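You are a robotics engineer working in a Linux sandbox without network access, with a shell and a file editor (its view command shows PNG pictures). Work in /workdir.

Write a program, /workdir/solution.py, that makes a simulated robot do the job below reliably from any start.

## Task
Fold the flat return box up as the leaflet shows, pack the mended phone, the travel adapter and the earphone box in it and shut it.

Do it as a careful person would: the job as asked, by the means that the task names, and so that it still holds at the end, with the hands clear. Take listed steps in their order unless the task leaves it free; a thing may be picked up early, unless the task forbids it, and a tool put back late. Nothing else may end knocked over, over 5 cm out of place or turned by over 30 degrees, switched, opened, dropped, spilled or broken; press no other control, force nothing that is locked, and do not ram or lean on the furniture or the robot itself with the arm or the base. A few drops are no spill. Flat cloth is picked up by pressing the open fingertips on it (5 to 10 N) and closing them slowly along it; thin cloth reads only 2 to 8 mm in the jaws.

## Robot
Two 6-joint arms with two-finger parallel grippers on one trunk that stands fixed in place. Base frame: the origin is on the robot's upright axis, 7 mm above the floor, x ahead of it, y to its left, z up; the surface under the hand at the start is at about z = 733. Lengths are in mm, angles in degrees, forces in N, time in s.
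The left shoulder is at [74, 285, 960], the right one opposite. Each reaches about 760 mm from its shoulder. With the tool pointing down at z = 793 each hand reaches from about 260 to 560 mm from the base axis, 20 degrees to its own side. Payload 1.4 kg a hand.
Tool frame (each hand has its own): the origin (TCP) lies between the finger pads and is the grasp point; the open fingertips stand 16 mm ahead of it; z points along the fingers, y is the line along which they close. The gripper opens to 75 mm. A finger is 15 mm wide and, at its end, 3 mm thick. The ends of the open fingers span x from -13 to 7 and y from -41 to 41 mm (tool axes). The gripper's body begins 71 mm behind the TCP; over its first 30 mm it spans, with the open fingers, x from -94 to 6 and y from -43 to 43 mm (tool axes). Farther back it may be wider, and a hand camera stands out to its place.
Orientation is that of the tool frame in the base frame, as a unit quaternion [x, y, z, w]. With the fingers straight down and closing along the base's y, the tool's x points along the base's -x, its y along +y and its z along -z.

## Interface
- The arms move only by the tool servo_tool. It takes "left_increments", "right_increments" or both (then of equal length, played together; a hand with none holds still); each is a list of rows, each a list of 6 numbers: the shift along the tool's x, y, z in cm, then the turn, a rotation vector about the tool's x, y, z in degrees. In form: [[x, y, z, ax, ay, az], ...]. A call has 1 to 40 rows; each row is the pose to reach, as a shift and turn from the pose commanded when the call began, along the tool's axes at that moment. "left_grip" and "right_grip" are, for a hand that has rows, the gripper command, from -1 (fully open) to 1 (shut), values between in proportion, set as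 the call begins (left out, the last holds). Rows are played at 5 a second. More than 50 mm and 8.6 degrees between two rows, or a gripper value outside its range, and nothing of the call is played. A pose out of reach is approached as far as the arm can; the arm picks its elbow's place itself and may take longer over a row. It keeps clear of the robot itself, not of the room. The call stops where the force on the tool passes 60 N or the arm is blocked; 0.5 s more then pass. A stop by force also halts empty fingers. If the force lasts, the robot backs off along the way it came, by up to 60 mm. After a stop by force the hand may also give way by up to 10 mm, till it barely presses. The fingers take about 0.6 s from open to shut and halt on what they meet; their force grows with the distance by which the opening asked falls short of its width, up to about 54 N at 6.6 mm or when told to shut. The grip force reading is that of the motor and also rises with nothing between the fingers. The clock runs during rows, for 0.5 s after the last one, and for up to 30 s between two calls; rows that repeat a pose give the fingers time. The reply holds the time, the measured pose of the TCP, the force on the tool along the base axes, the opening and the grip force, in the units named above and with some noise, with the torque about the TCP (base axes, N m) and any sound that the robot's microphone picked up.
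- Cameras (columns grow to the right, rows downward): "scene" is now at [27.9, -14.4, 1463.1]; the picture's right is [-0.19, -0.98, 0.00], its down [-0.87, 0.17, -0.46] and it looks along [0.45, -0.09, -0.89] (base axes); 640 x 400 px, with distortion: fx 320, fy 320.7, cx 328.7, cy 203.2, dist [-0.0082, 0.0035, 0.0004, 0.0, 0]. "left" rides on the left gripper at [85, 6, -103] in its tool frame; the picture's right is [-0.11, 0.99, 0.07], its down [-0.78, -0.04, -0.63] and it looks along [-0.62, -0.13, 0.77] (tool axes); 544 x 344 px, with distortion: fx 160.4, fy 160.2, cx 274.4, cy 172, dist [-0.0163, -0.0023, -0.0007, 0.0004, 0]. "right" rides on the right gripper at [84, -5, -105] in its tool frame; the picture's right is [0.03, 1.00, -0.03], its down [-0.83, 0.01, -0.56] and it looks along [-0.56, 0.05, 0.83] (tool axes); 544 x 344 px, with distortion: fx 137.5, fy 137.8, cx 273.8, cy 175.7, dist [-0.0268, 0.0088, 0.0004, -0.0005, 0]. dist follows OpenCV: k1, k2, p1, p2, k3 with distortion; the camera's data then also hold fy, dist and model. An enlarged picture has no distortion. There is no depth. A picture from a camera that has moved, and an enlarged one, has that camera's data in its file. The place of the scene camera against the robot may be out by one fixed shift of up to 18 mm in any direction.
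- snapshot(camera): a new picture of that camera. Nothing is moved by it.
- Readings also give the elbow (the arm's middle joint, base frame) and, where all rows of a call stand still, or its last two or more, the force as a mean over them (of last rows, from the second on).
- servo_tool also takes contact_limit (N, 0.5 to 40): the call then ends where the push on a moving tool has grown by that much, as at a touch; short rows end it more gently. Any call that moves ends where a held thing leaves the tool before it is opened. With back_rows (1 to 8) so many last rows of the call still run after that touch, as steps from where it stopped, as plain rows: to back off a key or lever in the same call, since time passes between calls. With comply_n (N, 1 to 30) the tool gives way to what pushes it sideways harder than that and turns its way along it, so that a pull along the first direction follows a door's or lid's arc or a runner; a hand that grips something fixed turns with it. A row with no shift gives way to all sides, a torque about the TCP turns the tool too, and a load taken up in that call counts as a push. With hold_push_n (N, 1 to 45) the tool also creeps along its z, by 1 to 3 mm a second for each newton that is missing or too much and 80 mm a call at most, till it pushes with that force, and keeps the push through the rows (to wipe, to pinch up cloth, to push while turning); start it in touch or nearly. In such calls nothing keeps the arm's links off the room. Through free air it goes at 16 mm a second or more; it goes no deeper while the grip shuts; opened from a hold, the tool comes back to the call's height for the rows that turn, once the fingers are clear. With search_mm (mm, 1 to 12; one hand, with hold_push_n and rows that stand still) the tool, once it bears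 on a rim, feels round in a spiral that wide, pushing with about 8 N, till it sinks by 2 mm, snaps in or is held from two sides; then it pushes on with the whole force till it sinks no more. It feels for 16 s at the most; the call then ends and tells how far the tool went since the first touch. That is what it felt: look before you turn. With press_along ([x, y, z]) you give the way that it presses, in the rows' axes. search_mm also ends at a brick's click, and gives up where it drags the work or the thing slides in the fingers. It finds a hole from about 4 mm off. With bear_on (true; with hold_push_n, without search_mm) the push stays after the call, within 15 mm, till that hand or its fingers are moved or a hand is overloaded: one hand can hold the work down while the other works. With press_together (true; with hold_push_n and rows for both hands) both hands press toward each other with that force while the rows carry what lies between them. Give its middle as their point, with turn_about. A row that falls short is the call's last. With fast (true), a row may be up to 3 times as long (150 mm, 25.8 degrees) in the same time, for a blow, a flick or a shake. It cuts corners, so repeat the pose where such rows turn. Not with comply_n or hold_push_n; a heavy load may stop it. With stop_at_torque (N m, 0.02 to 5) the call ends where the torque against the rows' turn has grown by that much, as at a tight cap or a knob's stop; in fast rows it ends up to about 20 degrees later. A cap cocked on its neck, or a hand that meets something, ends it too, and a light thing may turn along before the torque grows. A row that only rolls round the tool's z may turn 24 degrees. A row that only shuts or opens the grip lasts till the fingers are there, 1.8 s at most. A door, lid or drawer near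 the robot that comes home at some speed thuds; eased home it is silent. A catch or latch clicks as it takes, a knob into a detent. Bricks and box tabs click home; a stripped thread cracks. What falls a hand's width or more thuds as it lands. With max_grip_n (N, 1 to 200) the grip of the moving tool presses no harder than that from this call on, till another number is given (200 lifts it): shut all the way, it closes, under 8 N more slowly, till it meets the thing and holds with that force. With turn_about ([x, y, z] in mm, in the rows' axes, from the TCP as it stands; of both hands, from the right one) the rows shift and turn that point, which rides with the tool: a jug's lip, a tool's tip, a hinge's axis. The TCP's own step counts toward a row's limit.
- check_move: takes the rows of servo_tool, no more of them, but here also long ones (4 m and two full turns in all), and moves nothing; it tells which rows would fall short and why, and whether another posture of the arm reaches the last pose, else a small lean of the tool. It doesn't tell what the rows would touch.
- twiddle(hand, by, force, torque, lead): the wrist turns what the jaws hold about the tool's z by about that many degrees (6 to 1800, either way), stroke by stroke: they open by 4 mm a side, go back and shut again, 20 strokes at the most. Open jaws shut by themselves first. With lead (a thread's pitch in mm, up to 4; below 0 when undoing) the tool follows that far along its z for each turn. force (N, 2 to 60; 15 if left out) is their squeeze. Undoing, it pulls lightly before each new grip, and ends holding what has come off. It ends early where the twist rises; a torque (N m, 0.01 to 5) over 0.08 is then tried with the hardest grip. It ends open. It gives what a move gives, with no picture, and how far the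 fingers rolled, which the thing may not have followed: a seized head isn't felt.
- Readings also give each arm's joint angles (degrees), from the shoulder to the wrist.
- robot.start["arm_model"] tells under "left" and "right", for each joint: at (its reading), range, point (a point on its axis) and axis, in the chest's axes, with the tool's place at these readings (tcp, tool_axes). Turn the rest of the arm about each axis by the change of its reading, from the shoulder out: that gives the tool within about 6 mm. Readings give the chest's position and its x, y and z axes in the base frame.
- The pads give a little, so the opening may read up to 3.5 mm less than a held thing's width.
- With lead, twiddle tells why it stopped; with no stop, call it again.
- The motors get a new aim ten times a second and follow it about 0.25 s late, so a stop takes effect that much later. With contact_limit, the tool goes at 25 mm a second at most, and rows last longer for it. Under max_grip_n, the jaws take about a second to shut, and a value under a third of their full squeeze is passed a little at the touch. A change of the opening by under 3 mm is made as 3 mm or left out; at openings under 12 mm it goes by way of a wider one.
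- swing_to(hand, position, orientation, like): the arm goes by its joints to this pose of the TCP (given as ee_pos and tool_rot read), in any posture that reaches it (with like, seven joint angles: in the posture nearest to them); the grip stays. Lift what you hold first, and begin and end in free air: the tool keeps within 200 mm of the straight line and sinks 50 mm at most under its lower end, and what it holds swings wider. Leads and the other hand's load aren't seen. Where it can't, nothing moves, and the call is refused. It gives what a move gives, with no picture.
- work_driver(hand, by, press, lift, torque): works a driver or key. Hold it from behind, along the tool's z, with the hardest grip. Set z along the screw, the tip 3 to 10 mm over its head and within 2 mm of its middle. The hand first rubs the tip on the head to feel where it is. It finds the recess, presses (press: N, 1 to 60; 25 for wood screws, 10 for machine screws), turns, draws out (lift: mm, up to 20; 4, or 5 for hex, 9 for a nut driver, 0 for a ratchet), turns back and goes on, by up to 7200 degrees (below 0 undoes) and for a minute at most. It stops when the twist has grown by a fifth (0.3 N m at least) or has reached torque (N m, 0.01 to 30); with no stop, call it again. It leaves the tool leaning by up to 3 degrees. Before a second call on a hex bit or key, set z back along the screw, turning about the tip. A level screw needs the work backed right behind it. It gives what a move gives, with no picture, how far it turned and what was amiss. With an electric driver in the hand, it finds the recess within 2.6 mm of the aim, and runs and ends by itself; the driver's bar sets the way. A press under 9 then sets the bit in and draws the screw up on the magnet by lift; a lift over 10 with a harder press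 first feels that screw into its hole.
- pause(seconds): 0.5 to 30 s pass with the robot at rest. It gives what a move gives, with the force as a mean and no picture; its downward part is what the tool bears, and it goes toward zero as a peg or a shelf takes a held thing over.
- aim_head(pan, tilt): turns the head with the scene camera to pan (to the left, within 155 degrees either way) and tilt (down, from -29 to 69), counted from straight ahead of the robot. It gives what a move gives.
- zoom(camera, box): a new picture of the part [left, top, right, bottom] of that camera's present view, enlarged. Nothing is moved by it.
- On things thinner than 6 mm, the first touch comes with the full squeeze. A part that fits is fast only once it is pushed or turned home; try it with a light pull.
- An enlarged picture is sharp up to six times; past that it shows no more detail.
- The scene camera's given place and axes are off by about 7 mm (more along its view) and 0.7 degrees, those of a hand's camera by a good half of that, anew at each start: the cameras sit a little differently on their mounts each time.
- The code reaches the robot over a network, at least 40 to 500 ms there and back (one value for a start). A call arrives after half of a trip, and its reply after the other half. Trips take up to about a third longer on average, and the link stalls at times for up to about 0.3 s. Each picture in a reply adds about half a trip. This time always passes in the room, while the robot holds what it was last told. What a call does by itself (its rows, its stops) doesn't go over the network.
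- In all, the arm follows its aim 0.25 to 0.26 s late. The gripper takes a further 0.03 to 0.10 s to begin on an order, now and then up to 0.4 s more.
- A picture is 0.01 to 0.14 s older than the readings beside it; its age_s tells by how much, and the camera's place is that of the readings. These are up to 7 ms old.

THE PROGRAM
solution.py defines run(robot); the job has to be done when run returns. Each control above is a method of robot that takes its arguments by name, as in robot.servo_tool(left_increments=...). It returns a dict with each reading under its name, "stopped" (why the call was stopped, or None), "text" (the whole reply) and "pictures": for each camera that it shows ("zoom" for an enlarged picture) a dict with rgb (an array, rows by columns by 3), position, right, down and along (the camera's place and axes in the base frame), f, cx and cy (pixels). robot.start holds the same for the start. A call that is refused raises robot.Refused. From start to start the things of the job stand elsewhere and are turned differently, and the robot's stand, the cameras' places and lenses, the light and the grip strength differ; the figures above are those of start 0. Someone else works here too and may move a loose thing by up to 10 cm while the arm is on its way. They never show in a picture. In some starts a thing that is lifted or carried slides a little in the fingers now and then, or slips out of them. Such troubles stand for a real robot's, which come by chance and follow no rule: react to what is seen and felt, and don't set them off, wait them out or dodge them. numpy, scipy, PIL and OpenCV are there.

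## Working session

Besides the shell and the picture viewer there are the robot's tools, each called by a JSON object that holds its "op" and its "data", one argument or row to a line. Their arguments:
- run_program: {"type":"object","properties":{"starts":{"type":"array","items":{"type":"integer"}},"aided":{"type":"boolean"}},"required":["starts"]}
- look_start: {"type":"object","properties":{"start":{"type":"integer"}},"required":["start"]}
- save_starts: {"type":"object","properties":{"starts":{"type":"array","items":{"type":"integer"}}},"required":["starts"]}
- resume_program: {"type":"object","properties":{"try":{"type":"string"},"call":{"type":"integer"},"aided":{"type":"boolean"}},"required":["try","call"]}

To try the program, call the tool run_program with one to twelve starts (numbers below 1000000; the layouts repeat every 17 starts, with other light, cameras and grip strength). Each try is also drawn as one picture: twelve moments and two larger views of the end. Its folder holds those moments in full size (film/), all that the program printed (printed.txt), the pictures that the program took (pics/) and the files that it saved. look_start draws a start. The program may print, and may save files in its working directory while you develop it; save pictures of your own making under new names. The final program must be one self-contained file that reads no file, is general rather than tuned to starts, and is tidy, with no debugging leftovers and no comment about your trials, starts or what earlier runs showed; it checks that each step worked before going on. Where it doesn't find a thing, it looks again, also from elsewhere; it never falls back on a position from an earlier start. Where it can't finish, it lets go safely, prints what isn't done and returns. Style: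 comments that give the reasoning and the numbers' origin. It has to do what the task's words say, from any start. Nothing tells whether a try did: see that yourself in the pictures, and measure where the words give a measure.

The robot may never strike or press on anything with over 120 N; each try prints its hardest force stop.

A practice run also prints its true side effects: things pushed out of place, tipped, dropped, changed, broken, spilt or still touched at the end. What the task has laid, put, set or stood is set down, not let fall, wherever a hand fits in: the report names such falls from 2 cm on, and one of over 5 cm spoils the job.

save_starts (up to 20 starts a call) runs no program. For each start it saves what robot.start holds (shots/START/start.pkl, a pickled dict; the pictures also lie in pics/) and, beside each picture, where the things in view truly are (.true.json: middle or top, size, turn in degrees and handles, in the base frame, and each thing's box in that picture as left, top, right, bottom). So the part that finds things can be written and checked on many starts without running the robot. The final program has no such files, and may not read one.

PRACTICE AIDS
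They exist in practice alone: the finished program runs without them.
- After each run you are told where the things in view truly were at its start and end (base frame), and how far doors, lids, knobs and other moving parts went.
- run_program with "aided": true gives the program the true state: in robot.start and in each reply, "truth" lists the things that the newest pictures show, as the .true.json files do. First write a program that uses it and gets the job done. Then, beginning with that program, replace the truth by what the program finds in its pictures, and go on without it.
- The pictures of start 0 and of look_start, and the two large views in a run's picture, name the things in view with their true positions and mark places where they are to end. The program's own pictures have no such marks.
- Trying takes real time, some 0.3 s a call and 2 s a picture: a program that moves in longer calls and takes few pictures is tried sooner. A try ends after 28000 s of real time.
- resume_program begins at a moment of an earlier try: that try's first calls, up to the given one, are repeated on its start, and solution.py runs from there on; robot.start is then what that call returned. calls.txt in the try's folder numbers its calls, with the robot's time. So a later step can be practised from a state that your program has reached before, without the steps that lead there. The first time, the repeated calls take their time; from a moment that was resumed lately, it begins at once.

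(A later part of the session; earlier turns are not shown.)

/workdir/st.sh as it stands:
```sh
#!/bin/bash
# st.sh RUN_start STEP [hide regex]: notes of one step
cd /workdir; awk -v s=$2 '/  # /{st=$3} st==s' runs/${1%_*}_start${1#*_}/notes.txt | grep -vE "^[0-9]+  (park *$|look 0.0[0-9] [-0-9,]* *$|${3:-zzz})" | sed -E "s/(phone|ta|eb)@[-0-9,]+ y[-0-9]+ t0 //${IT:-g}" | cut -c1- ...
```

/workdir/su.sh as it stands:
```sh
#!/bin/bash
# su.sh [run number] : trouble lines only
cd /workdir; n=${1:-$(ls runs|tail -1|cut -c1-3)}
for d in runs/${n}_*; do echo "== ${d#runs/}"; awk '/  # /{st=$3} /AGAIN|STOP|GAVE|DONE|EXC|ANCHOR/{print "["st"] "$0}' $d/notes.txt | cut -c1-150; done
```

View /workdir/runs/141_start108/film.png

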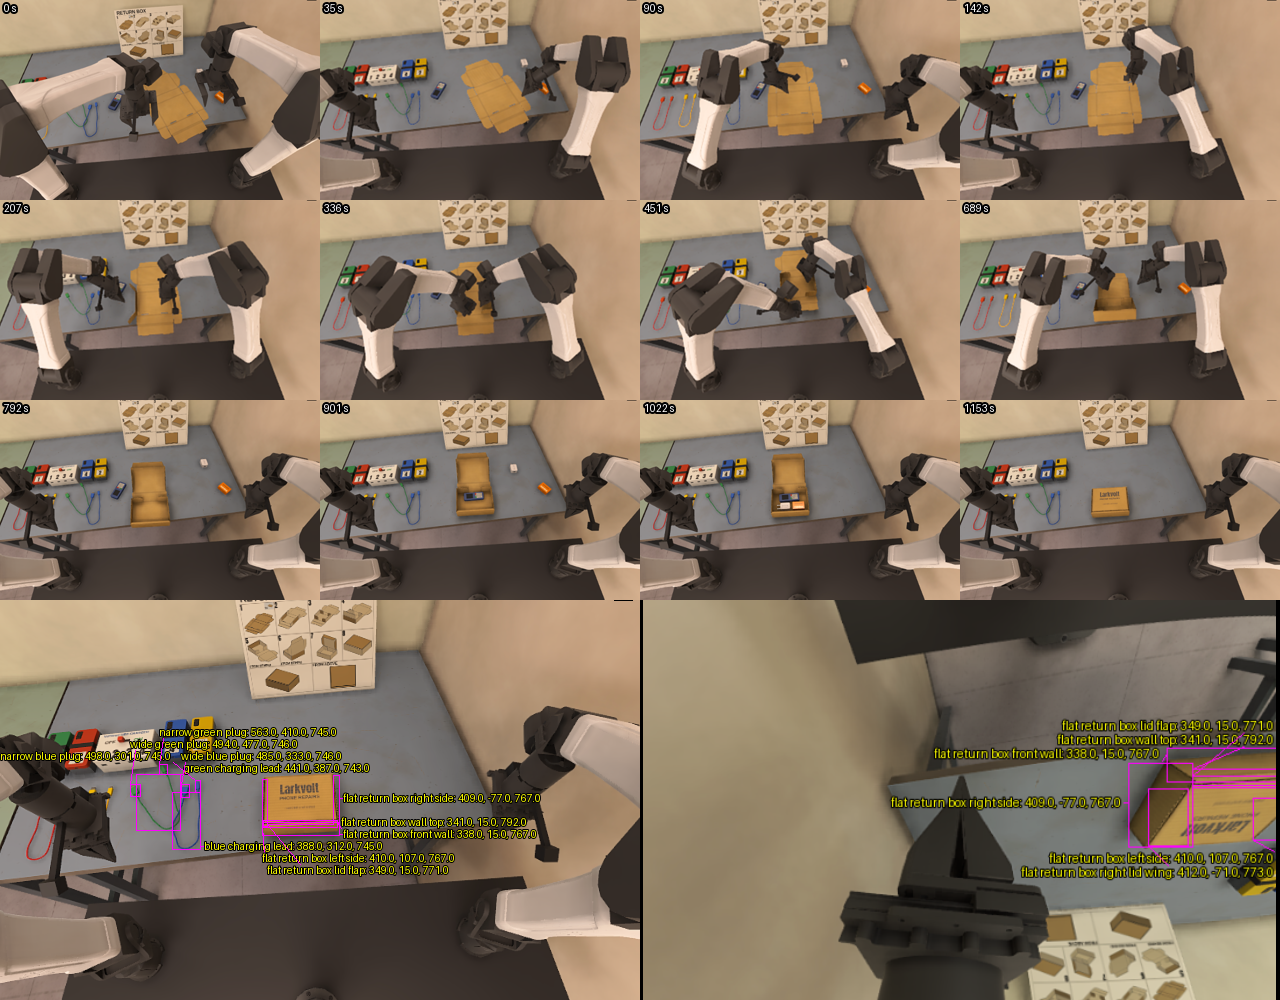

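{"op": "run_program", "data": {
  "starts": [104,109,110,111,112,113,114,115],
  "aided": true
}}

```text
start 104: the program ran to its end; ended at 1113 s after 482 calls; force stops 0; side effects: none; picture: runs/142_start104/film.png
truly, at the start (base frame, mm): flat return box middle [473.0, -197.0, 738.0], turned -112.0 degrees; mended phone middle [441.0, 160.0, 746.0], turned -11.0 degrees; flat return box inside top [474.0, -197.0, 740.0], turned -112.0 degrees; travel adapter middle [414.0, -424.0, 747.0], turned -8.0 degrees; earphone box middle [538.0, -420.0, 748.0], turned 22.0 degrees; flat return box right front ear middle [339.0, -269.0, 738.0], turned to -0.0 degrees (shut 90.0, open 0.0); flat return box inner wall middle [332.0, -141.0, 738.0], turned to -0.0 degrees (shut 90.0, open 0.0); flat return box left front ear middle [424.0, -53.0, 738.0], turned to -0.0 degrees (shut 90.0, open 0.0); flat return box wall top middle [357.0, -151.0, 738.0], turned to -0.0 degrees (shut 90.0, open 0.0); flat return box front wall middle [383.0, -161.0, 738.0], turned to -0.0 degrees (shut 90.0, open 0.0); flat return box right side middle [430.0, -305.0, 738.0], turned to 0.0 degrees (shut 90.0, open 0.0); flat return box left side middle [515.0, -89.0, 738.0], turned to 0.0 degrees (shut 90.0, open 0.0); flat return box right back ear middle [519.0, -340.0, 738.0], turned to 0.0 degrees (shut 90.0, open 0.0); blue charging lead middle [447.0, 239.0, 739.0]; flat return box back wall middle [562.0, -232.0, 738.0], turned to -0.0 degrees (shut 90.0, open 0.0); flat return box left back ear middle [604.0, -124.0, 738.0], turned to 0.0 degrees (shut 90.0, open 0.0)
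truly, at the end (base frame, mm): flat return box middle [416.0, -31.0, 738.0], turned -89.0 degrees; green charging lead middle [457.0, 357.0, 739.0]; blue charging lead middle [447.0, 239.0, 739.0]; flat return box right side middle [418.0, -123.0, 763.0], turned to 90.1 degrees (shut 90.0, open 0.0); flat return box right lid wing middle [422.0, -117.0, 767.0], turned to 94.3 degrees (shut 90.0, open 0.0); wide green plug middle [541.0, 413.0, 741.0], turned -88.0 degrees; wide blue plug middle [534.0, 247.0, 741.0], turned -123.0 degrees; flat return box left side middle [413.0, 60.0, 763.0], turned to 90.0 degrees (shut 90.0, open 0.0); flat return box wall top middle [347.0, -33.0, 787.0], turned to 93.8 degrees (shut 90.0, open 0.0); narrow green plug middle [576.0, 321.0, 741.0], turned -108.0 degrees; flat return box left lid wing middle [418.0, 55.0, 767.0], turned to 92.6 degrees (shut 90.0, open 0.0); flat return box front wall middle [344.0, -33.0, 763.0], turned to 89.4 degrees (shut 90.0, open 0.0); flat return box inner wall middle [351.0, -33.0, 763.0], turned to 85.4 degrees (shut 90.0, open 0.0); flat return box lid flap middle [355.0, -33.0, 764.0], turned to 85.9 degrees (shut 90.0, open 0.0); narrow blue plug middle [561.0, 218.0, 741.0], turned -92.0 degrees; flat return box lid middle [423.0, -31.0, 786.0], turned to 93.8 degrees (shut 90.0, open 0.0)
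truly, parts that move: flat return box right front ear turns from 90 (shut) to 0 (open) degrees: -0 at the start, -75.4 to 147.8 on the way, 89.6 at the end; flat return box inner wall turns from 90 (shut) to 0 (open) degrees: -0 at the start, -0 to 109.2 on the way, 85.4 at the end; flat return box left front ear turns from 90 (shut) to 0 (open) degrees: -0 at the start, -76.2 to 149.8 on the way, 89.6 at the end; flat return box wall top turns from 90 (shut) to 0 (open) degrees: -0 at the start, -0 to 98.5 on the way, 93.8 at the end; flat return box front wall turns from 90 (shut) to 0 (open) degrees: -0 at the start, -0 to 91 on the way, 89.4 at the end; flat return box right side turns from 90 (shut) to 0 (open) degrees: 0 at the start, 0 to 160.1 on the way, 90.1 at the end; flat return box left side turns from 90 (shut) to 0 (open) degrees: 0 at the start, 0 to 160.3 on the way, 90 at the end; flat return box right back ear turns from 90 (shut) to 0 (open) degrees: 0 at the start, -75.3 to 151.3 on the way, 89.4 at the end

start 109: the program ran to its end; ended at 1243 s after 520 calls; force stops 0; side effects: none; picture: runs/142_start109/film.png
truly, at the start (base frame, mm): flat return box middle [437.0, 18.0, 733.0], turned -103.0 degrees; mended phone middle [503.0, 202.0, 740.0], turned 167.0 degrees; flat return box inside top [439.0, 18.0, 734.0], turned -103.0 degrees; travel adapter middle [687.0, -179.0, 742.0], turned -153.0 degrees; earphone box middle [605.0, -236.0, 741.0], turned -75.0 degrees; flat return box left front ear middle [369.0, 153.0, 733.0], turned to -0.0 degrees (shut 90.0, open 0.0); flat return box left side middle [464.0, 131.0, 733.0], turned to 0.0 degrees (shut 90.0, open 0.0); flat return box front wall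 middle [343.0, 40.0, 733.0], turned to -0.0 degrees (shut 90.0, open 0.0); flat return box wall top middle [316.0, 47.0, 733.0], turned to -0.0 degrees (shut 90.0, open 0.0); flat return box inner wall middle [290.0, 53.0, 733.0], turned to -0.0 degrees (shut 90.0, open 0.0); flat return box right side middle [411.0, -95.0, 733.0], turned to 0.0 degrees (shut 90.0, open 0.0); flat return box right front ear middle [316.0, -73.0, 733.0], turned to -0.0 degrees (shut 90.0, open 0.0); blue charging lead middle [435.0, 322.0, 734.0]; flat return box left back ear middle [557.0, 109.0, 733.0], turned to 0.0 degrees (shut 90.0, open 0.0); flat return box right back ear middle [504.0, -117.0, 733.0], turned to 0.0 degrees (shut 90.0, open 0.0); flat return box back wall middle [531.0, -4.0, 733.0], turned to -0.0 degrees (shut 90.0, open 0.0)
truly, at the end (base frame, mm): flat return box middle [399.0, 6.0, 733.0], turned -91.0 degrees; green charging lead middle [429.0, 411.0, 734.0]; blue charging lead middle [435.0, 322.0, 734.0]; wide blue plug middle [525.0, 399.0, 736.0], turned -72.0 degrees; wide green plug middle [518.0, 488.0, 736.0], turned -86.0 degrees; narrow green plug middle [539.0, 365.0, 735.0], turned -65.0 degrees; flat return box right side middle [398.0, -86.0, 757.0], turned to 90.0 degrees (shut 90.0, open 0.0); flat return box left side middle [400.0, 97.0, 757.0], turned to 90.0 degrees (shut 90.0, open 0.0); flat return box right lid wing middle [402.0, -80.0, 763.0], turned to 95.9 degrees (shut 90.0, open 0.0); flat return box left lid wing middle [404.0, 91.0, 763.0], turned to 95.0 degrees (shut 90.0, open 0.0); narrow blue plug middle [549.0, 281.0, 735.0], turned -90.0 degrees; flat return box wall top middle [330.0, 6.0, 782.0], turned to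 91.2 degrees (shut 90.0, open 0.0); flat return box right back ear middle [466.0, -59.0, 757.0], turned to 89.4 degrees (shut 90.0, open 0.0); flat return box front wall middle [327.0, 6.0, 757.0], turned to 89.4 degrees (shut 90.0, open 0.0); flat return box lid flap middle [338.0, 6.0, 761.0], turned to 86.8 degrees (shut 90.0, open 0.0); flat return box inner wall middle [334.0, 6.0, 758.0], turned to 88.0 degrees (shut 90.0, open 0.0)
truly, parts that move: flat return box left front ear turns from 90 (shut) to 0 (open) degrees: -0 at the start, -77.3 to 151.6 on the way, 89.6 at the end; flat return box left side turns from 90 (shut) to 0 (open) degrees: 0 at the start, 0 to 160.6 on the way, 90 at the end; flat return box front wall turns from 90 (shut) to 0 (open) degrees: -0 at the start, -0 to 90.6 on the way, 89.4 at the end; flat return box wall top turns from 90 (shut) to 0 (open) degrees: -0 at the start, -0 to 98.3 on the way, 91.2 at the end; flat return box inner wall turns from 90 (shut) to 0 (open) degrees: -0 at the start, -0 to 102.9 on the way, 88 at the end; flat return box right side turns from 90 (shut) to 0 (open) degrees: 0 at the start, 0 to 160.1 on the way, 90 at the end; flat return box right front ear turns from 90 (shut) to 0 (open) degrees: -0 at the start, -75.5 to 149.6 on the way, 89.6 at the end; flat return box left back ear turns from 90 (shut) to 0 (open) degrees: 0 at the start, -77.3 to 148.9 on the way, 89.4 at the end

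start 110: the program ran to its end; ended at 1222 s after 522 calls; force stops 0; side effects: none; picture: runs/142_start110/film.png
truly, at the start (base frame, mm): flat return box middle [481.0, -49.0, 745.0], turned -111.0 degrees; mended phone middle [455.0, 188.0, 753.0], turned -151.0 degrees; flat return box inside top [482.0, -50.0, 747.0], turned -111.0 degrees; travel adapter middle [500.0, -334.0, 755.0], turned 76.0 degrees; earphone box middle [405.0, -290.0, 754.0], turned 10.0 degrees; green charging lead middle [346.0, 399.0, 746.0]; blue charging lead middle [383.0, 326.0, 746.0]; wide green plug middle [436.0, 457.0, 748.0], turned -67.0 degrees; narrow green plug middle [450.0, 421.0, 748.0], turned -63.0 degrees; flat return box right front ear middle [348.0, -122.0, 745.0], turned to -0.0 degrees (shut 90.0, open 0.0); flat return box right side middle [439.0, -157.0, 745.0], turned to 0.0 degrees (shut 90.0, open 0.0); narrow blue plug middle [460.0, 300.0, 748.0], turned -75.0 degrees; wide blue plug middle [507.0, 340.0, 748.0], turned -93.0 degrees; flat return box right back ear middle [528.0, -192.0, 745.0], turned to 0.0 degrees (shut 90.0, open 0.0); flat return box front wall middle [391.0, -14.0, 745.0], turned to -0.0 degrees (shut 90.0, open 0.0); flat return box wall top middle [365.0, -4.0, 745.0], turned to -0.0 degrees (shut 90.0, open 0.0)
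truly, at the end (base frame, mm): flat return box middle [390.0, 68.0, 745.0], turned -88.0 degrees; green charging lead middle [346.0, 399.0, 746.0]; blue charging lead middle [383.0, 326.0, 746.0]; wide green plug middle [436.0, 457.0, 748.0], turned -67.0 degrees; narrow green plug middle [450.0, 421.0, 748.0], turned -63.0 degrees; narrow blue plug middle [460.0, 300.0, 748.0], turned -75.0 degrees; flat return box left side middle [387.0, 159.0, 770.0], turned to 90.0 degrees (shut 90.0, open 0.0); flat return box left lid wing middle [392.0, 152.0, 775.0], turned to 99.1 degrees (shut 90.0, open 0.0); wide blue plug middle [507.0, 340.0, 748.0], turned -93.0 degrees; flat return box wall top middle [322.0, 65.0, 795.0], turned to 81.3 degrees (shut 90.0, open 0.0); flat return box front wall middle [319.0, 65.0, 770.0], turned to 89.5 degrees (shut 90.0, open 0.0); flat return box inner wall middle [326.0, 65.0, 771.0], turned to 97.8 degrees (shut 90.0, open 0.0); flat return box lid flap middle [330.0, 66.0, 773.0], turned to 86.6 degrees (shut 90.0, open 0.0); flat return box lid middle [398.0, 68.0, 794.0], turned to 93.1 degrees (shut 90.0, open 0.0); flat return box back wall middle [463.0, 70.0, 770.0], turned to 87.5 degrees (shut 90.0, open 0.0); charger switch middle [601.0, 522.0, 807.0], slid to 0.0 (shut 0.0, open 14.0)
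truly, parts that move: flat return box right front ear turns from 90 (shut) to 0 (open) degrees: -0 at the start, -77.3 to 152 on the way, 89.6 at the end; flat return box right side turns from 90 (shut) to 0 (open) degrees: 0 at the start, 0 to 160.6 on the way, 89.3 at the end; flat return box right back ear turns from 90 (shut) to 0 (open) degrees: 0 at the start, -77.3 to 149.6 on the way, 89.4 at the end; flat return box front wall turns from 90 (shut) to 0 (open) degrees: -0 at the start, -0 to 90.5 on the way, 89.5 at the end; flat return box wall top turns from 90 (shut) to 0 (open) degrees: -0 at the start, -0 to 98.1 on the way, 81.3 at the end; flat return box left front ear turns from 90 (shut) to 0 (open) degrees: -0 at the start, -77.4 to 152.2 on the way, 89.6 at the end; charger switch slides from 0 (shut) to 14 (open) mm: 0 at the start, 0 to 0 on the way, 0 at the end; flat return box left side turns from 90 (shut) to 0 (open) degrees: 0 at the start, 0 to 160.6 on the way, 90 at the end

start 111: the program ran to its end; ended at 1176 s after 479 calls; force stops 0; side effects: none; picture: runs/142_start111/film.png
truly, at the start (base frame, mm): flat return box middle [459.0, 4.0, 743.0], turned -90.0 degrees; mended phone middle [354.0, 244.0, 750.0], turned -31.0 degrees; flat return box inside top [461.0, 4.0, 745.0], turned -90.0 degrees; travel adapter middle [520.0, -229.0, 753.0], turned 150.0 degrees; earphone box middle [326.0, -193.0, 753.0], turned 164.0 degrees; flat return box left front ear middle [362.0, 121.0, 743.0], turned to -0.0 degrees (shut 90.0, open 0.0); flat return box inner wall middle [307.0, 5.0, 743.0], turned to -0.0 degrees (shut 90.0, open 0.0); flat return box wall top middle [335.0, 5.0, 743.0], turned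 to -0.0 degrees (shut 90.0, open 0.0); flat return box front wall middle [363.0, 5.0, 743.0], turned to -0.0 degrees (shut 90.0, open 0.0); flat return box left side middle [460.0, 120.0, 743.0], turned to 0.0 degrees (shut 90.0, open 0.0); flat return box right front ear middle [361.0, -111.0, 743.0], turned to -0.0 degrees (shut 90.0, open 0.0); flat return box right side middle [458.0, -112.0, 743.0], turned to 0.0 degrees (shut 90.0, open 0.0); flat return box left back ear middle [555.0, 119.0, 743.0], turned to 0.0 degrees (shut 90.0, open 0.0); narrow blue plug middle [383.0, 332.0, 746.0], turned -86.0 degrees; flat return box back wall middle [555.0, 3.0, 743.0], turned to -0.0 degrees (shut 90.0, open 0.0); blue charging lead middle [295.0, 396.0, 744.0]
truly, at the end (base frame, mm): flat return box middle [412.0, 6.0, 743.0], turned -90.0 degrees; blue charging lead middle [295.0, 396.0, 744.0]; green charging lead middle [301.0, 492.0, 744.0]; narrow blue plug middle [383.0, 332.0, 746.0], turned -86.0 degrees; wide blue plug middle [409.0, 459.0, 746.0], turned -76.0 degrees; flat return box left side middle [413.0, 97.0, 768.0], turned to 89.9 degrees (shut 90.0, open 0.0); flat return box left lid wing middle [417.0, 91.0, 774.0], turned to 96.1 degrees (shut 90.0, open 0.0); flat return box right side middle [411.0, -85.0, 768.0], turned to 90.9 degrees (shut 90.0, open 0.0); flat return box right lid wing middle [416.0, -79.0, 774.0], turned to 96.1 degrees (shut 90.0, open 0.0); charger switch middle [530.0, 593.0, 805.0], slid to 0.0 (shut 0.0, open 14.0); flat return box wall top middle [343.0, 6.0, 792.0], turned to 91.7 degrees (shut 90.0, open 0.0); flat return box front wall middle [340.0, 6.0, 768.0], turned to 89.4 degrees (shut 90.0, open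 0.0); flat return box lid flap middle [352.0, 6.0, 772.0], turned to 87.1 degrees (shut 90.0, open 0.0); flat return box inner wall middle [347.0, 6.0, 768.0], turned to 87.4 degrees (shut 90.0, open 0.0); flat return box lid middle [419.0, 6.0, 792.0], turned to 92.5 degrees (shut 90.0, open 0.0)
truly, parts that move: flat return box left front ear turns from 90 (shut) to 0 (open) degrees: -0 at the start, -77.3 to 150.5 on the way, 89.6 at the end; flat return box inner wall turns from 90 (shut) to 0 (open) degrees: -0 at the start, -0 to 106.3 on the way, 87.4 at the end; flat return box wall top turns from 90 (shut) to 0 (open) degrees: -0 at the start, -0 to 98.4 on the way, 91.7 at the end; flat return box front wall turns from 90 (shut) to 0 (open) degrees: -0 at the start, -0 to 90.6 on the way, 89.4 at the end; flat return box left side turns from 90 (shut) to 0 (open) degrees: 0 at the start, 0 to 160.6 on the way, 89.9 at the end; flat return box right front ear turns from 90 (shut) to 0 (open) degrees: -0 at the start, -76.8 to 151.2 on the way, 89.6 at the end; flat return box right side turns from 90 (shut) to 0 (open) degrees: 0 at the start, 0 to 160.5 on the way, 90.9 at the end; flat return box left back ear turns from 90 (shut) to 0 (open) degrees: 0 at the start, -77.3 to 149.7 on the way, 89.4 at the end

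start 112: the program ran to its end; ended at 850 s after 325 calls; force stops 0; side effects: none; picture: runs/142_start112/film.png
truly, at the start (base frame, mm): flat return box middle [434.0, -66.0, 748.0], turned 84.0 degrees; mended phone middle [362.0, 169.0, 755.0], turned 157.0 degrees; flat return box inside top [432.0, -66.0, 750.0], turned 84.0 degrees; travel adapter middle [319.0, -244.0, 757.0], turned -5.0 degrees; earphone box middle [388.0, -363.0, 757.0], turned 171.0 degrees; flat return box right back ear middle [352.0, 60.0, 748.0], turned to 0.0 degrees (shut 90.0, open 0.0); flat return box right lid wing middle [257.0, 60.0, 748.0], turned to 0.0 degrees (shut 90.0, open 0.0); flat return box left back ear middle [326.0, -171.0, 748.0], turned to 0.0 degrees (shut 90.0, open 0.0); flat return box left side middle [421.0, -181.0, 748.0], turned to 0.0 degrees (shut 90.0, open 0.0); flat return box right side middle [447.0, 50.0, 748.0], turned to 0.0 degrees (shut 90.0, open 0.0); flat return box back wall middle [338.0, -55.0, 748.0], turned to -0.0 degrees (shut 90.0, open 0.0); flat return box lid middle [248.0, -45.0, 748.0], turned to -0.0 degrees (shut 90.0, open 0.0); narrow blue plug middle [418.0, 206.0, 750.0], turned -115.0 degrees; flat return box left lid wing middle [233.0, -150.0, 748.0], turned to 0.0 degrees (shut 90.0, open 0.0); flat return box left front ear middle [518.0, -192.0, 748.0], turned to -0.0 degrees (shut 90.0, open 0.0); blue charging lead middle [318.0, 275.0, 749.0]
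truly, at the end (base frame, mm): flat return box middle [431.0, -32.0, 748.0], turned -89.0 degrees; mended phone middle [362.0, 169.0, 755.0], turned 157.0 degrees; flat return box inside top [432.0, -31.0, 750.0], turned -89.0 degrees; travel adapter middle [526.0, -270.0, 757.0], turned 57.0 degrees; earphone box middle [388.0, -363.0, 757.0], turned 171.0 degrees; blue charging lead middle [318.0, 275.0, 749.0]; green charging lead middle [324.0, 472.0, 749.0]; narrow green plug middle [392.0, 407.0, 750.0], turned -139.0 degrees; wide blue plug middle [417.0, 337.0, 751.0], turned -63.0 degrees; wide green plug middle [440.0, 447.0, 751.0], turned -110.0 degrees; narrow blue plug middle [418.0, 206.0, 750.0], turned -115.0 degrees; flat return box right side middle [432.0, -123.0, 773.0], turned to 90.0 degrees (shut 90.0, open 0.0); charger switch middle [585.0, 470.0, 809.0], slid to 0.0 (shut 0.0, open 14.0); flat return box left side middle [429.0, 60.0, 773.0], turned to 89.7 degrees (shut 90.0, open 0.0); flat return box wall top middle [362.0, -32.0, 797.0], turned to 92.8 degrees (shut 90.0, open 0.0); flat return box front wall middle [359.0, -33.0, 773.0], turned to 89.4 degrees (shut 90.0, open 0.0)
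truly, parts that move: flat return box right back ear turns from 90 (shut) to 0 (open) degrees: 0 at the start, -76.5 to 147.1 on the way, 86 at the end; flat return box right lid wing turns from 90 (shut) to 0 (open) degrees: 0 at the start, 0 to 0.6 on the way, 0.6 at the end; flat return box left back ear turns from 90 (shut) to 0 (open) degrees: 0 at the start, -76.3 to 147.4 on the way, 85.4 at the end; flat return box left side turns from 90 (shut) to 0 (open) degrees: 0 at the start, 0 to 160.3 on the way, 89.7 at the end; flat return box right side turns from 90 (shut) to 0 (open) degrees: 0 at the start, 0 to 160.4 on the way, 90 at the end; flat return box back wall turns from 90 (shut) to 0 (open) degrees: -0 at the start, -1.4 to 4.9 on the way, -0 at the end; flat return box lid turns from 90 (shut) to 0 (open) degrees: -0 at the start, -0 to 3.4 on the way, -0 at the end; flat return box left lid wing turns from 90 (shut) to 0 (open) degrees: 0 at the start, 0 to 0 on the way, 0 at the end

start 113: the program ran to its end; ended at 1150 s after 506 calls; force stops 0; side effects: none; picture: runs/142_start113/film.png
truly, at the start (base frame, mm): flat return box middle [421.0, -94.0, 750.0], turned -89.0 degrees; mended phone middle [589.0, 217.0, 757.0], turned -1.0 degrees; flat return box inside top [423.0, -94.0, 752.0], turned -89.0 degrees; travel adapter middle [514.0, -287.0, 759.0], turned -6.0 degrees; earphone box middle [317.0, -340.0, 759.0], turned 3.0 degrees; flat return box right front ear middle [326.0, -212.0, 750.0], turned to -0.0 degrees (shut 90.0, open 0.0); flat return box right side middle [424.0, -210.0, 750.0], turned to 0.0 degrees (shut 90.0, open 0.0); flat return box left front ear middle [322.0, 20.0,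 750.0], turned to -0.0 degrees (shut 90.0, open 0.0); flat return box front wall middle [325.0, -96.0, 750.0], turned to -0.0 degrees (shut 90.0, open 0.0); flat return box right back ear middle [519.0, -208.0, 750.0], turned to 0.0 degrees (shut 90.0, open 0.0); flat return box wall top middle [297.0, -96.0, 750.0], turned to -0.0 degrees (shut 90.0, open 0.0); flat return box inner wall middle [270.0, -97.0, 750.0], turned to -0.0 degrees (shut 90.0, open 0.0); flat return box left side middle [419.0, 22.0, 750.0], turned to 0.0 degrees (shut 90.0, open 0.0); flat return box back wall middle [518.0, -92.0, 750.0], turned to -0.0 degrees (shut 90.0, open 0.0); flat return box right lid wing middle [614.0, -196.0, 750.0], turned to 0.0 degrees (shut 90.0, open 0.0); flat return box left back ear middle [515.0, 24.0, 750.0], turned to 0.0 degrees (shut 90.0, open 0.0)
truly, at the end (base frame, mm): flat return box middle [405.0, 77.0, 750.0], turned -89.0 degrees; blue charging lead middle [397.0, 369.0, 751.0]; green charging lead middle [345.0, 506.0, 751.0]; narrow green plug middle [455.0, 434.0, 752.0], turned -116.0 degrees; narrow blue plug middle [491.0, 355.0, 752.0], turned -72.0 degrees; flat return box left side middle [404.0, 168.0, 775.0], turned to 89.4 degrees (shut 90.0, open 0.0); flat return box left lid wing middle [407.0, 162.0, 778.0], turned to 93.6 degrees (shut 90.0, open 0.0); wide blue plug middle [511.0, 406.0, 753.0], turned -80.0 degrees; flat return box wall top middle [337.0, 76.0, 799.0], turned to 90.6 degrees (shut 90.0, open 0.0); flat return box front wall middle [334.0, 76.0, 775.0], turned to 89.4 degrees (shut 90.0, open 0.0); flat return box inner wall middle [341.0, 76.0, 775.0], turned to 88.6 degrees (shut 90.0, open 0.0);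 flat return box lid flap middle [344.0, 76.0, 774.0], turned to 88.3 degrees (shut 90.0, open 0.0); flat return box lid middle [410.0, 77.0, 797.0], turned to 91.9 degrees (shut 90.0, open 0.0); flat return box right front ear middle [338.0, 13.0, 775.0], turned to 89.6 degrees (shut 90.0, open 0.0); flat return box back wall middle [477.0, 77.0, 775.0], turned to 90.1 degrees (shut 90.0, open 0.0); charger switch middle [599.0, 571.0, 811.0], slid to 0.0 (shut 0.0, open 14.0)
truly, parts that move: flat return box right front ear turns from 90 (shut) to 0 (open) degrees: -0 at the start, -76.1 to 150.8 on the way, 89.6 at the end; flat return box right side turns from 90 (shut) to 0 (open) degrees: 0 at the start, 0 to 160.3 on the way, 89.4 at the end; flat return box left front ear turns from 90 (shut) to 0 (open) degrees: -0 at the start, -76.6 to 150.9 on the way, 89.6 at the end; flat return box front wall turns from 90 (shut) to 0 (open) degrees: -0 at the start, -0 to 90.6 on the way, 89.4 at the end; flat return box right back ear turns from 90 (shut) to 0 (open) degrees: 0 at the start, -76.1 to 145.2 on the way, 89.7 at the end; flat return box wall top turns from 90 (shut) to 0 (open) degrees: -0 at the start, -0 to 98.4 on the way, 90.6 at the end; flat return box inner wall turns from 90 (shut) to 0 (open) degrees: -0 at the start, -0 to 109.4 on the way, 88.6 at the end; flat return box left side turns from 90 (shut) to 0 (open) degrees: 0 at the start, 0 to 160.4 on the way, 89.4 at the end

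start 114: the program ran to its end; ended at 1071 s after 466 calls; force stops 0; side effects: none; picture: runs/142_start114/film.png
truly, at the start (base frame, mm): flat return box middle [414.0, -1.0, 746.0], turned -96.0 degrees; mended phone middle [294.0, 243.0, 752.0], turned -109.0 degrees; flat return box inside top [416.0, -1.0, 747.0], turned -96.0 degrees; travel adapter middle [595.0, -258.0, 755.0], turned -102.0 degrees; earphone box middle [371.0, -306.0, 754.0], turned 121.0 degrees; flat return box right side middle [403.0, -116.0, 746.0], turned to 0.0 degrees (shut 90.0, open 0.0); flat return box left front ear middle [328.0, 124.0, 746.0], turned to -0.0 degrees (shut 90.0, open 0.0); flat return box wall top middle [291.0, 11.0, 746.0], turned to -0.0 degrees (shut 90.0, open 0.0); flat return box front wall middle [318.0, 9.0, 746.0], turned to -0.0 degrees (shut 90.0, open 0.0); flat return box right front ear middle [306.0, -107.0, 746.0], turned to -0.0 degrees (shut 90.0, open 0.0); flat return box inner wall middle [263.0, 14.0, 746.0], turned to -0.0 degrees (shut 90.0, open 0.0); flat return box right back ear middle [498.0, -125.0, 746.0], turned to 0.0 degrees (shut 90.0, open 0.0); flat return box left side middle [425.0, 115.0, 746.0], turned to 0.0 degrees (shut 90.0, open 0.0); flat return box right lid wing middle [593.0, -124.0, 746.0], turned to 0.0 degrees (shut 90.0, open 0.0); flat return box left back ear middle [521.0, 105.0, 746.0], turned to 0.0 degrees (shut 90.0, open 0.0); narrow blue plug middle [389.0, 300.0, 748.0], turned -112.0 degrees
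truly, at the end (base frame, mm): flat return box middle [402.0, 17.0, 746.0], turned -90.0 degrees; blue charging lead middle [310.0, 361.0, 747.0]; green charging lead middle [352.0, 410.0, 749.0]; narrow blue plug middle [389.0, 300.0, 748.0], turned -112.0 degrees; wide blue plug middle [427.0, 386.0, 749.0], turned -72.0 degrees; narrow green plug middle [428.0, 502.0, 748.0], turned -29.0 degrees; flat return box left side middle [402.0, 109.0, 771.0], turned to 89.9 degrees (shut 90.0, open 0.0); charger switch middle [529.0, 576.0, 807.0], slid to 0.0 (shut 0.0, open 14.0); flat return box right side middle [402.0, -74.0, 771.0], turned to 91.2 degrees (shut 90.0, open 0.0); flat return box left lid wing middle [406.0, 102.0, 775.0], turned to 98.6 degrees (shut 90.0, open 0.0); flat return box right lid wing middle [407.0, -68.0, 775.0], turned to 94.0 degrees (shut 90.0, open 0.0); flat return box wall top middle [333.0, 17.0, 795.0], turned to 92.1 degrees (shut 90.0, open 0.0); flat return box front wall middle [330.0, 17.0, 771.0], turned to 89.4 degrees (shut 90.0, open 0.0); flat return box inner wall middle [337.0, 17.0, 771.0], turned to 87.1 degrees (shut 90.0, open 0.0); flat return box lid flap middle [342.0, 17.0, 771.0], turned to 85.7 degrees (shut 90.0, open 0.0); flat return box lid middle [409.0, 17.0, 793.0], turned to 94.0 degrees (shut 90.0, open 0.0)
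truly, parts that move: flat return box right side turns from 90 (shut) to 0 (open) degrees: 0 at the start, 0 to 160 on the way, 91.2 at the end; flat return box left front ear turns from 90 (shut) to 0 (open) degrees: -0 at the start, -78.8 to 150 on the way, 89.6 at the end; flat return box wall top turns from 90 (shut) to 0 (open) degrees: -0 at the start, -0 to 98.3 on the way, 92.1 at the end; flat return box front wall turns from 90 (shut) to 0 (open) degrees: -0 at the start, -0 to 90.6 on the way, 89.4 at the end; flat return box right front ear turns from 90 (shut) to 0 (open) degrees: -0 at the start, -75.3 to 151.6 on the way, 89.6 at the end; flat return box inner wall turns from 90 (shut) to 0 (open) degrees: -0 at the start, -0 to 108.4 on the way, 87.1 at the end; flat return box right back ear turns from 90 (shut) to 0 (open) degrees: 0 at the start, -75.3 to 148.7 on the way, 89.5 at the end; flat return box left side turns from 90 (shut) to 0 (open) degrees: 0 at the start, 0 to 161 on the way, 89.9 at the end

start 115: the program ran to its end; ended at 1054 s after 464 calls; force stops 0; side effects: none; picture: runs/142_start115/film.png
truly, at the start (base frame, mm): flat return box middle [441.0, -67.0, 732.0], turned -99.0 degrees; mended phone middle [381.0, 206.0, 738.0], turned -147.0 degrees; flat return box inside top [443.0, -67.0, 733.0], turned -99.0 degrees; travel adapter middle [469.0, -325.0, 742.0], turned 67.0 degrees; earphone box middle [300.0, -314.0, 740.0], turned 157.0 degrees; flat return box inner wall middle [292.0, -43.0, 732.0], turned to -0.0 degrees (shut 90.0, open 0.0); flat return box wall top middle [319.0, -47.0, 732.0], turned to -0.0 degrees (shut 90.0, open 0.0); flat return box front wall middle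 [346.0, -52.0, 732.0], turned to -0.0 degrees (shut 90.0, open 0.0); flat return box left front ear middle [363.0, 63.0, 732.0], turned to -0.0 degrees (shut 90.0, open 0.0); flat return box right front ear middle [327.0, -166.0, 732.0], turned to -0.0 degrees (shut 90.0, open 0.0); flat return box left side middle [459.0, 48.0, 732.0], turned to 0.0 degrees (shut 90.0, open 0.0); flat return box right side middle [423.0, -181.0, 732.0], turned to 0.0 degrees (shut 90.0, open 0.0); flat return box right back ear middle [518.0, -196.0, 732.0], turned to 0.0 degrees (shut 90.0, open 0.0); flat return box back wall middle [536.0, -82.0, 732.0], turned to -0.0 degrees (shut 90.0, open 0.0); flat return box left back ear middle [554.0, 33.0, 732.0], turned to 0.0 degrees (shut 90.0, open 0.0); narrow blue plug middle [431.0, 274.0, 734.0], turned -104.0 degrees
truly, at the end (base frame, mm): flat return box middle [413.0, 1.0, 732.0], turned -89.0 degrees; blue charging lead middle [335.0, 340.0, 732.0]; green charging lead middle [372.0, 465.0, 732.0]; wide blue plug middle [409.0, 306.0, 735.0], turned -158.0 degrees; narrow blue plug middle [431.0, 274.0, 734.0], turned -104.0 degrees; narrow green plug middle [473.0, 432.0, 734.0], turned -80.0 degrees; wide green plug middle [477.0, 471.0, 735.0], turned -111.0 degrees; flat return box left side middle [411.0, 92.0, 756.0], turned to 90.1 degrees (shut 90.0, open 0.0); flat return box right side middle [415.0, -91.0, 756.0], turned to 90.8 degrees (shut 90.0, open 0.0); flat return box left lid wing middle [415.0, 85.0, 762.0], turned to 98.8 degrees (shut 90.0, open 0.0); flat return box right lid wing middle [419.0, -84.0, 762.0], turned to 96.2 degrees (shut 90.0, open 0.0); flat return box wall top middle [344.0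, -1.0, 781.0], turned to 92.1 degrees (shut 90.0, open 0.0); charger switch middle [627.0, 488.0, 793.0], slid to 0.0 (shut 0.0, open 14.0); flat return box front wall middle [341.0, -1.0, 756.0], turned to 89.4 degrees (shut 90.0, open 0.0); flat return box lid flap middle [352.0, -1.0, 760.0], turned to 87.0 degrees (shut 90.0, open 0.0); flat return box inner wall middle [348.0, -1.0, 756.0], turned to 87.1 degrees (shut 90.0, open 0.0)
truly, parts that move: flat return box inner wall turns from 90 (shut) to 0 (open) degrees: -0 at the start, -0 to 110.3 on the way, 87.1 at the end; flat return box wall top turns from 90 (shut) to 0 (open) degrees: -0 at the start, -0 to 98.4 on the way, 92.1 at the end; flat return box front wall turns from 90 (shut) to 0 (open) degrees: -0 at the start, -0 to 90.6 on the way, 89.4 at the end; flat return box left front ear turns from 90 (shut) to 0 (open) degrees: -0 at the start, -77.6 to 147.6 on the way, 89.6 at the end; flat return box right front ear turns from 90 (shut) to 0 (open) degrees: -0 at the start, -78.2 to 150.6 on the way, 89.6 at the end; flat return box left side turns from 90 (shut) to 0 (open) degrees: 0 at the start, 0 to 160.7 on the way, 90.1 at the end; flat return box right side turns from 90 (shut) to 0 (open) degrees: 0 at the start, 0 to 160.9 on the way, 90.8 at the end; flat return box right back ear turns from 90 (shut) to 0 (open) degrees: 0 at the start, -78.2 to 149.3 on the way, 89.5 at the end
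```

```bash
cd /workdir && ./su.sh 142 | cut -c1-170
```

```text
== 142_start104
[16] 479 DONE
== 142_start109
[2] 116 STOP right hand out of reach, approached as far as the arm can: row 1 (row 1: the arm would meet the other arm; short by 4.0 mm and 1.0 degree
[2] 117 STOP stopped in row 1 (left hand): the arm was blocked (hand on something outside); the commanded pose is now the measured one
[2] 118 STOP right hand out of reach, approached as far as the arm can: row 5 (row 5: the arm would meet the other arm; short by 15.0 mm and 0.0 degre
[2] 119 STOP left hand out of reach, approached as far as the arm can: row 7 (row 7: the arm would meet the other arm; short by 16.0 mm and 0.0 degree
[2] 120 STOP right hand out of reach, approached as far as the arm can: row 1 (row 1: the arm would meet the other arm; short by 5.0 mm and 0.0 degree
[2] 129 AGAIN side_up a move was cut short: right hand out of reach, approached as far as the arm can: row 1 (row 1: the arm would meet the other arm;
[16] 517 DONE
== 142_start110
[7] 200 STOP right hand out of reach, approached as far as the arm can: row 17 (row 17: the arm would meet the other arm; short by 3.0 mm and 0.0 degr
[7] 203 STOP right hand out of reach, approached as far as the arm can: row 4 (row 4: the arm would meet the other arm; short by 20.0 mm and 0.0 degre
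[7] 213 AGAIN front_up a move was cut short: right hand out of reach, approached as far as the arm can: row 17 (row 17: the arm would meet the other a
[7] 240 STOP right hand out of reach, approached as far as the arm can: row 13 (row 13: the arm would meet the other arm; short by 3.0 mm and 0.0 degr
[7] 250 AGAIN front_up a move was cut short: right hand out of reach, approached as far as the arm can: row 13 (row 13: the arm would meet the other a
[16] 519 DONE
== 142_start111
[16] 476 DONE
== 142_start112
[3] 142 AGAIN ear_in the box does not look as it should
[7] 244 AGAIN front_up it did not hold
[7] 279 AGAIN front_up it did not hold
[7] 324 AGAIN front_up it did not hold
[7] 324 GAVE UP 7 rolling the front wall over
== 142_start113
[6] 156 AGAIN ear_in it did not hold
[16] 503 DONE
== 142_start114
[16] 463 DONE
== 142_start115
[16] 461 DONE
```

```bash
cd /workdir && ./st.sh 142_112 7 " roll " | cut -c1-130
```

```text
201  # 7 front_up 436,-21,1
205  pinch r -33,-93,13 F 0,1,3 w2 ls=90 rs=90 
206  tipped r -67,-92,39 F 1,0,1 w2 front=48 back=-49 rock=48 BOX -58,0,0 
207  back r -32,-91,16 F -3,-1,0 w2 front=22 back=1 rock=0 
214 LOOK! 0.01 4,0,0 front 19/22
217  hold r 21,-36,-1 F -2,-8,30 BOX -4,0,0 
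218 LOOK! 0.01 5,0,0
220  front up l -95,56,82 F -2,0,-2 front=76 top=6 inner=5 BOX -5,0,0 
221  roll l -97,56,81 F -1,0,-2 w30 front=85 lfe=89 BOX -5,0,0 
222  roll l -100,57,80 F -4,0,-1 w64 front=90 top=9 inner=7 BOX -5,0,0 
223  roll l -86,58,74 F -6,1,0 w64 top=27 inner=13 BOX -5,1,0 
224  roll l -74,58,60 F -6,0,3 w64 top=56 BOX -5,1,0 
225  roll l -72,57,44 F -4,-1,5 w64 top=88 BOX -5,1,0 
226  roll l -61,57,38 F -4,1,5 w50 top=97 BOX -5,1,0 
227  roll l -57,57,32 F -3,2,8 w42 inner=19 BOX -5,1,0 
229  roll l -62,57,24 F -3,0,10 w31 inner=42 BOX -5,1,0 
230  roll l -67,58,10 F -2,-1,18 w26 inner=58 BOX -5,1,0 
231  squeeze l -72,58,14 F -4,1,2 w9 top=74 inner=106 BOX -4,2,0 
236  press r -70,-56,43 F -1,-2,35 BOX 1,3,0 
237  loose l -67,60,13 F -1,1,0 w16 top=91 inner=88 BOX 1,3,0 heard: click, click
238  pressed r -69,-56,67 F 0,0,-1 BOX 0,3,0 
241  off l -64,63,113 F 0,0,-2 w70 BOX 0,3,0 
243  park BOX 0,3,0 
244 LOOK! 0.03 5,0,0 ls 91/90 rs 89/90 front 58/89 top 84/91 inner 83/88
244 AGAIN front_up it did not hold
247 LOOK! 0.04 3,0,0 front 81/89 top 96/91 inner 99/88
250  hold r 19,-36,-1 F -1,-7,32 BOX -3,0,0 
251 LOOK! 0.04 4,0,0
253  front up l -44,52,55 F -3,0,3 w72 BOX -4,0,0 
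254  roll l -50,54,51 F -5,0,4 w51 
255  roll l -50,55,44 F -6,2,6 w47 
256  roll l -54,65,20 F -1,0,0 w43 
257  roll l -62,69,8 F -2,0,1 w31 
258  roll l -64,69,1 F -1,-1,14 w26 
259  squeeze l -71,69,5 F -4,2,0 w9 BOX -2,6,0 
263  press r -72,-54,42 F 0,1,34 BOX 0,4,-1 
264  loose l -73,68,5 F -1,2,1 w16 BOX 0,4,-1 
266  squeeze l -71,68,6 F -3,1,0 w8 BOX -1,5,0 
267  press r -72,-54,41 F -1,0,36 BOX -1,5,0 
268  loose l -69,65,8 F -1,1,1 w16 BOX -1,5,0 
270  squeeze l -68,65,9 F -4,3,0 w9 BOX 1,4,-1 
271  press r -71,-54,41 F -1,0,40 BOX 1,4,-1 
272  loose l -66,61,11 F -1,0,1 w16 BOX 1,4,-1 
274  pressed r -68,-51,74 F 1,0,-1 BOX 1,4,-1 
276  off l -67,62,113 F 0,-1,-1 w70 BOX 1,4,-1 
278  park BOX 1,4,-1 
279 LOOK! 0.04 4,0,0 ls 90/90 rs 90/90 front 58/89 top 77/92 inner 74/87
279 AGAIN front_up it did not hold
279  park BOX -4,0,0 
283  pinch r -2,-88,27 F -2,1,0 w2 BOX -5,1,0 
284  brought r -2,-88,27 F -1,0,5 w2 BOX -6,3,0 
288  park BOX -6,3,0 
289  look 0.02 0,0,0 ls 90/90 rs 90/90
292 LOOK! 0.01 -1,0,0 front 86/89 top 13/92 inner 8/87
295  hold r 21,-38,1 F -2,-6,31 
298  front up l -41,53,55 F -2,-1,2 w72 
299  roll l -46,55,52 F -2,-1,-3 w50 BOX 3,2,-1 
300  roll l -45,55,44 F -6,2,6 w48 BOX 4,2,-2 
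301  roll l -52,68,21 F -2,0,0 w43 BOX 4,2,-2 
302  roll l -62,70,8 F -1,1,0 w31 BOX 4,3,-2 
303  roll l -64,70,1 F -2,1,15 w26 BOX 4,3,-2 
304  squeeze l -69,71,5 F -4,2,1 w8 BOX 2,9,1 
308  press r -70,-55,42 F 0,0,32 BOX 3,6,0 
309  loose l -70,69,6 F -1,1,0 w16 BOX 3,6,0 
311  squeeze l -69,69,7 F -3,3,0 w8 BOX 2,6,1 
312  press r -70,-54,42 F -1,1,37 BOX 2,6,1 
313  loose l -68,65,9 F -1,1,0 w16 BOX 2,6,1 
315  squeeze l -66,65,9 F -4,3,0 w9 BOX 4,6,0 
316  press r -69,-56,41 F 0,0,42 BOX 4,6,0 
317  loose l -65,61,12 F -1,-1,1 w16 BOX 4,6,0 
319  pressed r -65,-52,74 F 0,0,-2 BOX 4,5,0 
321  off l -66,62,112 F 0,-1,-1 w70 BOX 4,5,0 
323  park BOX 4,5,0 
324  look 0.01 -1,1,0 ls 90/90 rs 90/90 front 89/89 top 90/93 inner 92/86
324 AGAIN front_up it did not hold
324 GAVE UP 7 rolling the front wall over
325  end 
```

```bash
cd /workdir && cat lv.py mf.py | head -50; grep -n "LOOK" runs/142_start112/notes.txt | head -12 | cut -c1-140
```

```text
"""lv.py run:n ... : refit a stored look, draw fit (red) and truth (green) over picture and classes"""
from it import *
from lk import looks,draw
rows=[]
for a in sys.argv[1:]:
    run,n=a.split(':'); run='runs/%s_start%s'%tuple(run.split('_'))
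    for r,S in looks(run,[int(n)]):
        _,box,A=fit_box(S,r['box0'],r['guess'],{n:f[::2] for n,f in r['folds'].items()},20,8)
        print(a,'%.2f'%S[0].misfit(box,A),*['%s %.0f/%.0f'%(ab(n),A[n],r['A'].get(n,0)) for n in r['folds']])
        ims=[]
        for s in S:
            ims+=[draw(s,box,A,(0,0,255),names=r['folds'] or None),np.uint8(255*np.dstack([s.table,s.card,s.flutes]))]
        rows.append(cv2.resize(np.hstack([cv2.resize(m,None,fx=344/m.shape[0],fy=344/m.shape[0],interpolation=cv2.INTER_AREA)[:344] for m in ims]),(1400,250),interpolation=cv2.INTER_AREA))
cv2.imwrite('pics/a.png',np.vstack(rows))
"""mf.py run:n ... : where the outline misfits"""
from it import *
from lk import looks,draw
rows=[]
for a in sys.argv[1:]:
    run,n=a.split(':'); run='runs/%s_start%s'%tuple(run.split('_'))
    for r,S in looks(run,[int(n)]):
        s=S[0]; mask=s.box_mask(r['box'],r['angles']); im=draw(s,r['box'],r['angles'],(0,255,255))
        inner = cv2.erode(mask, disc(3)) - cv2.erode(mask, disc(6)); outer = cv2.dilate(mask, disc(6)) - cv2.dilate(mask, disc(3))
        im[(s.table*inner+s.card*outer)>0.5]=(0,0,255); rows.append(cv2.resize(im,None,fx=420/im.shape[0],fy=420/im.shape[0])); print(s.misfit(r['box'],r['angles']),{ab(k):round(v) for k,v in r['angles'].items() if v})
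cv2.imwrite('pics/a.png',np.hstack(rows))
65:136 LOOK! 0.13 3,1,0 ls 89/87 lfe -37/-39 lbe -41/-39 rs 88/89
66:137 LOOK! 0.12 3,0,0 rs 88/89 rfe -29/-40 rbe -36/-40 ls 88/87
69:140 LOOK! 0.16 2,1,0 rs 88/89 rfe -28/-40
70:141 LOOK! 0.12 3,1,0 rs 85/89 rfe -27/-40
109:214 LOOK! 0.01 4,0,0 front 19/22
111:218 LOOK! 0.01 5,0,0
128:244 LOOK! 0.03 5,0,0 ls 91/90 rs 89/90 front 58/89 top 84/91 inner 83/88
130:247 LOOK! 0.04 3,0,0 front 81/89 top 96/91 inner 99/88
132:251 LOOK! 0.04 4,0,0
151:279 LOOK! 0.04 4,0,0 ls 90/90 rs 90/90 front 58/89 top 77/92 inner 74/87
158:292 LOOK! 0.01 -1,0,0 front 86/89 top 13/92 inner 8/87
```

```bash
cd /workdir && python3 mf.py 142_112:140 142_112:244 && cp pics/a.png pics/b.png && python3 lv.py 142_112:244 142_112:214 && python3 - <<'EOF'
import cv2,numpy as np
a=cv2.imread('/workdir/pics/a.png');b=cv2.imread('/workdir/pics/b.png')
b=cv2.resize(b,(1400,int(b.shape[0]*1400/b.shape[1])))
cv2.imwrite('/workdir/pics/a.png',np.vstack([b,a]))
EOF
```

```text
0.1559559662225292 {'ls': 89, 'lfe': -39, 'lbe': -40, 'rs': 88, 'rfe': -28, 'rbe': -41}
0.052600120935905305 {'front': 58, 'top': 84, 'inner': 83, 'ls': 91, 'lfe': 84, 'lbe': 86, 'rs': 89, 'rfe': 92, 'rbe': 86}
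142_112:244 0.04 ls 90/90 rs 90/90 front 57/89 top 84/91 inner 82/88
142_112:214 0.01 front 19/22
```

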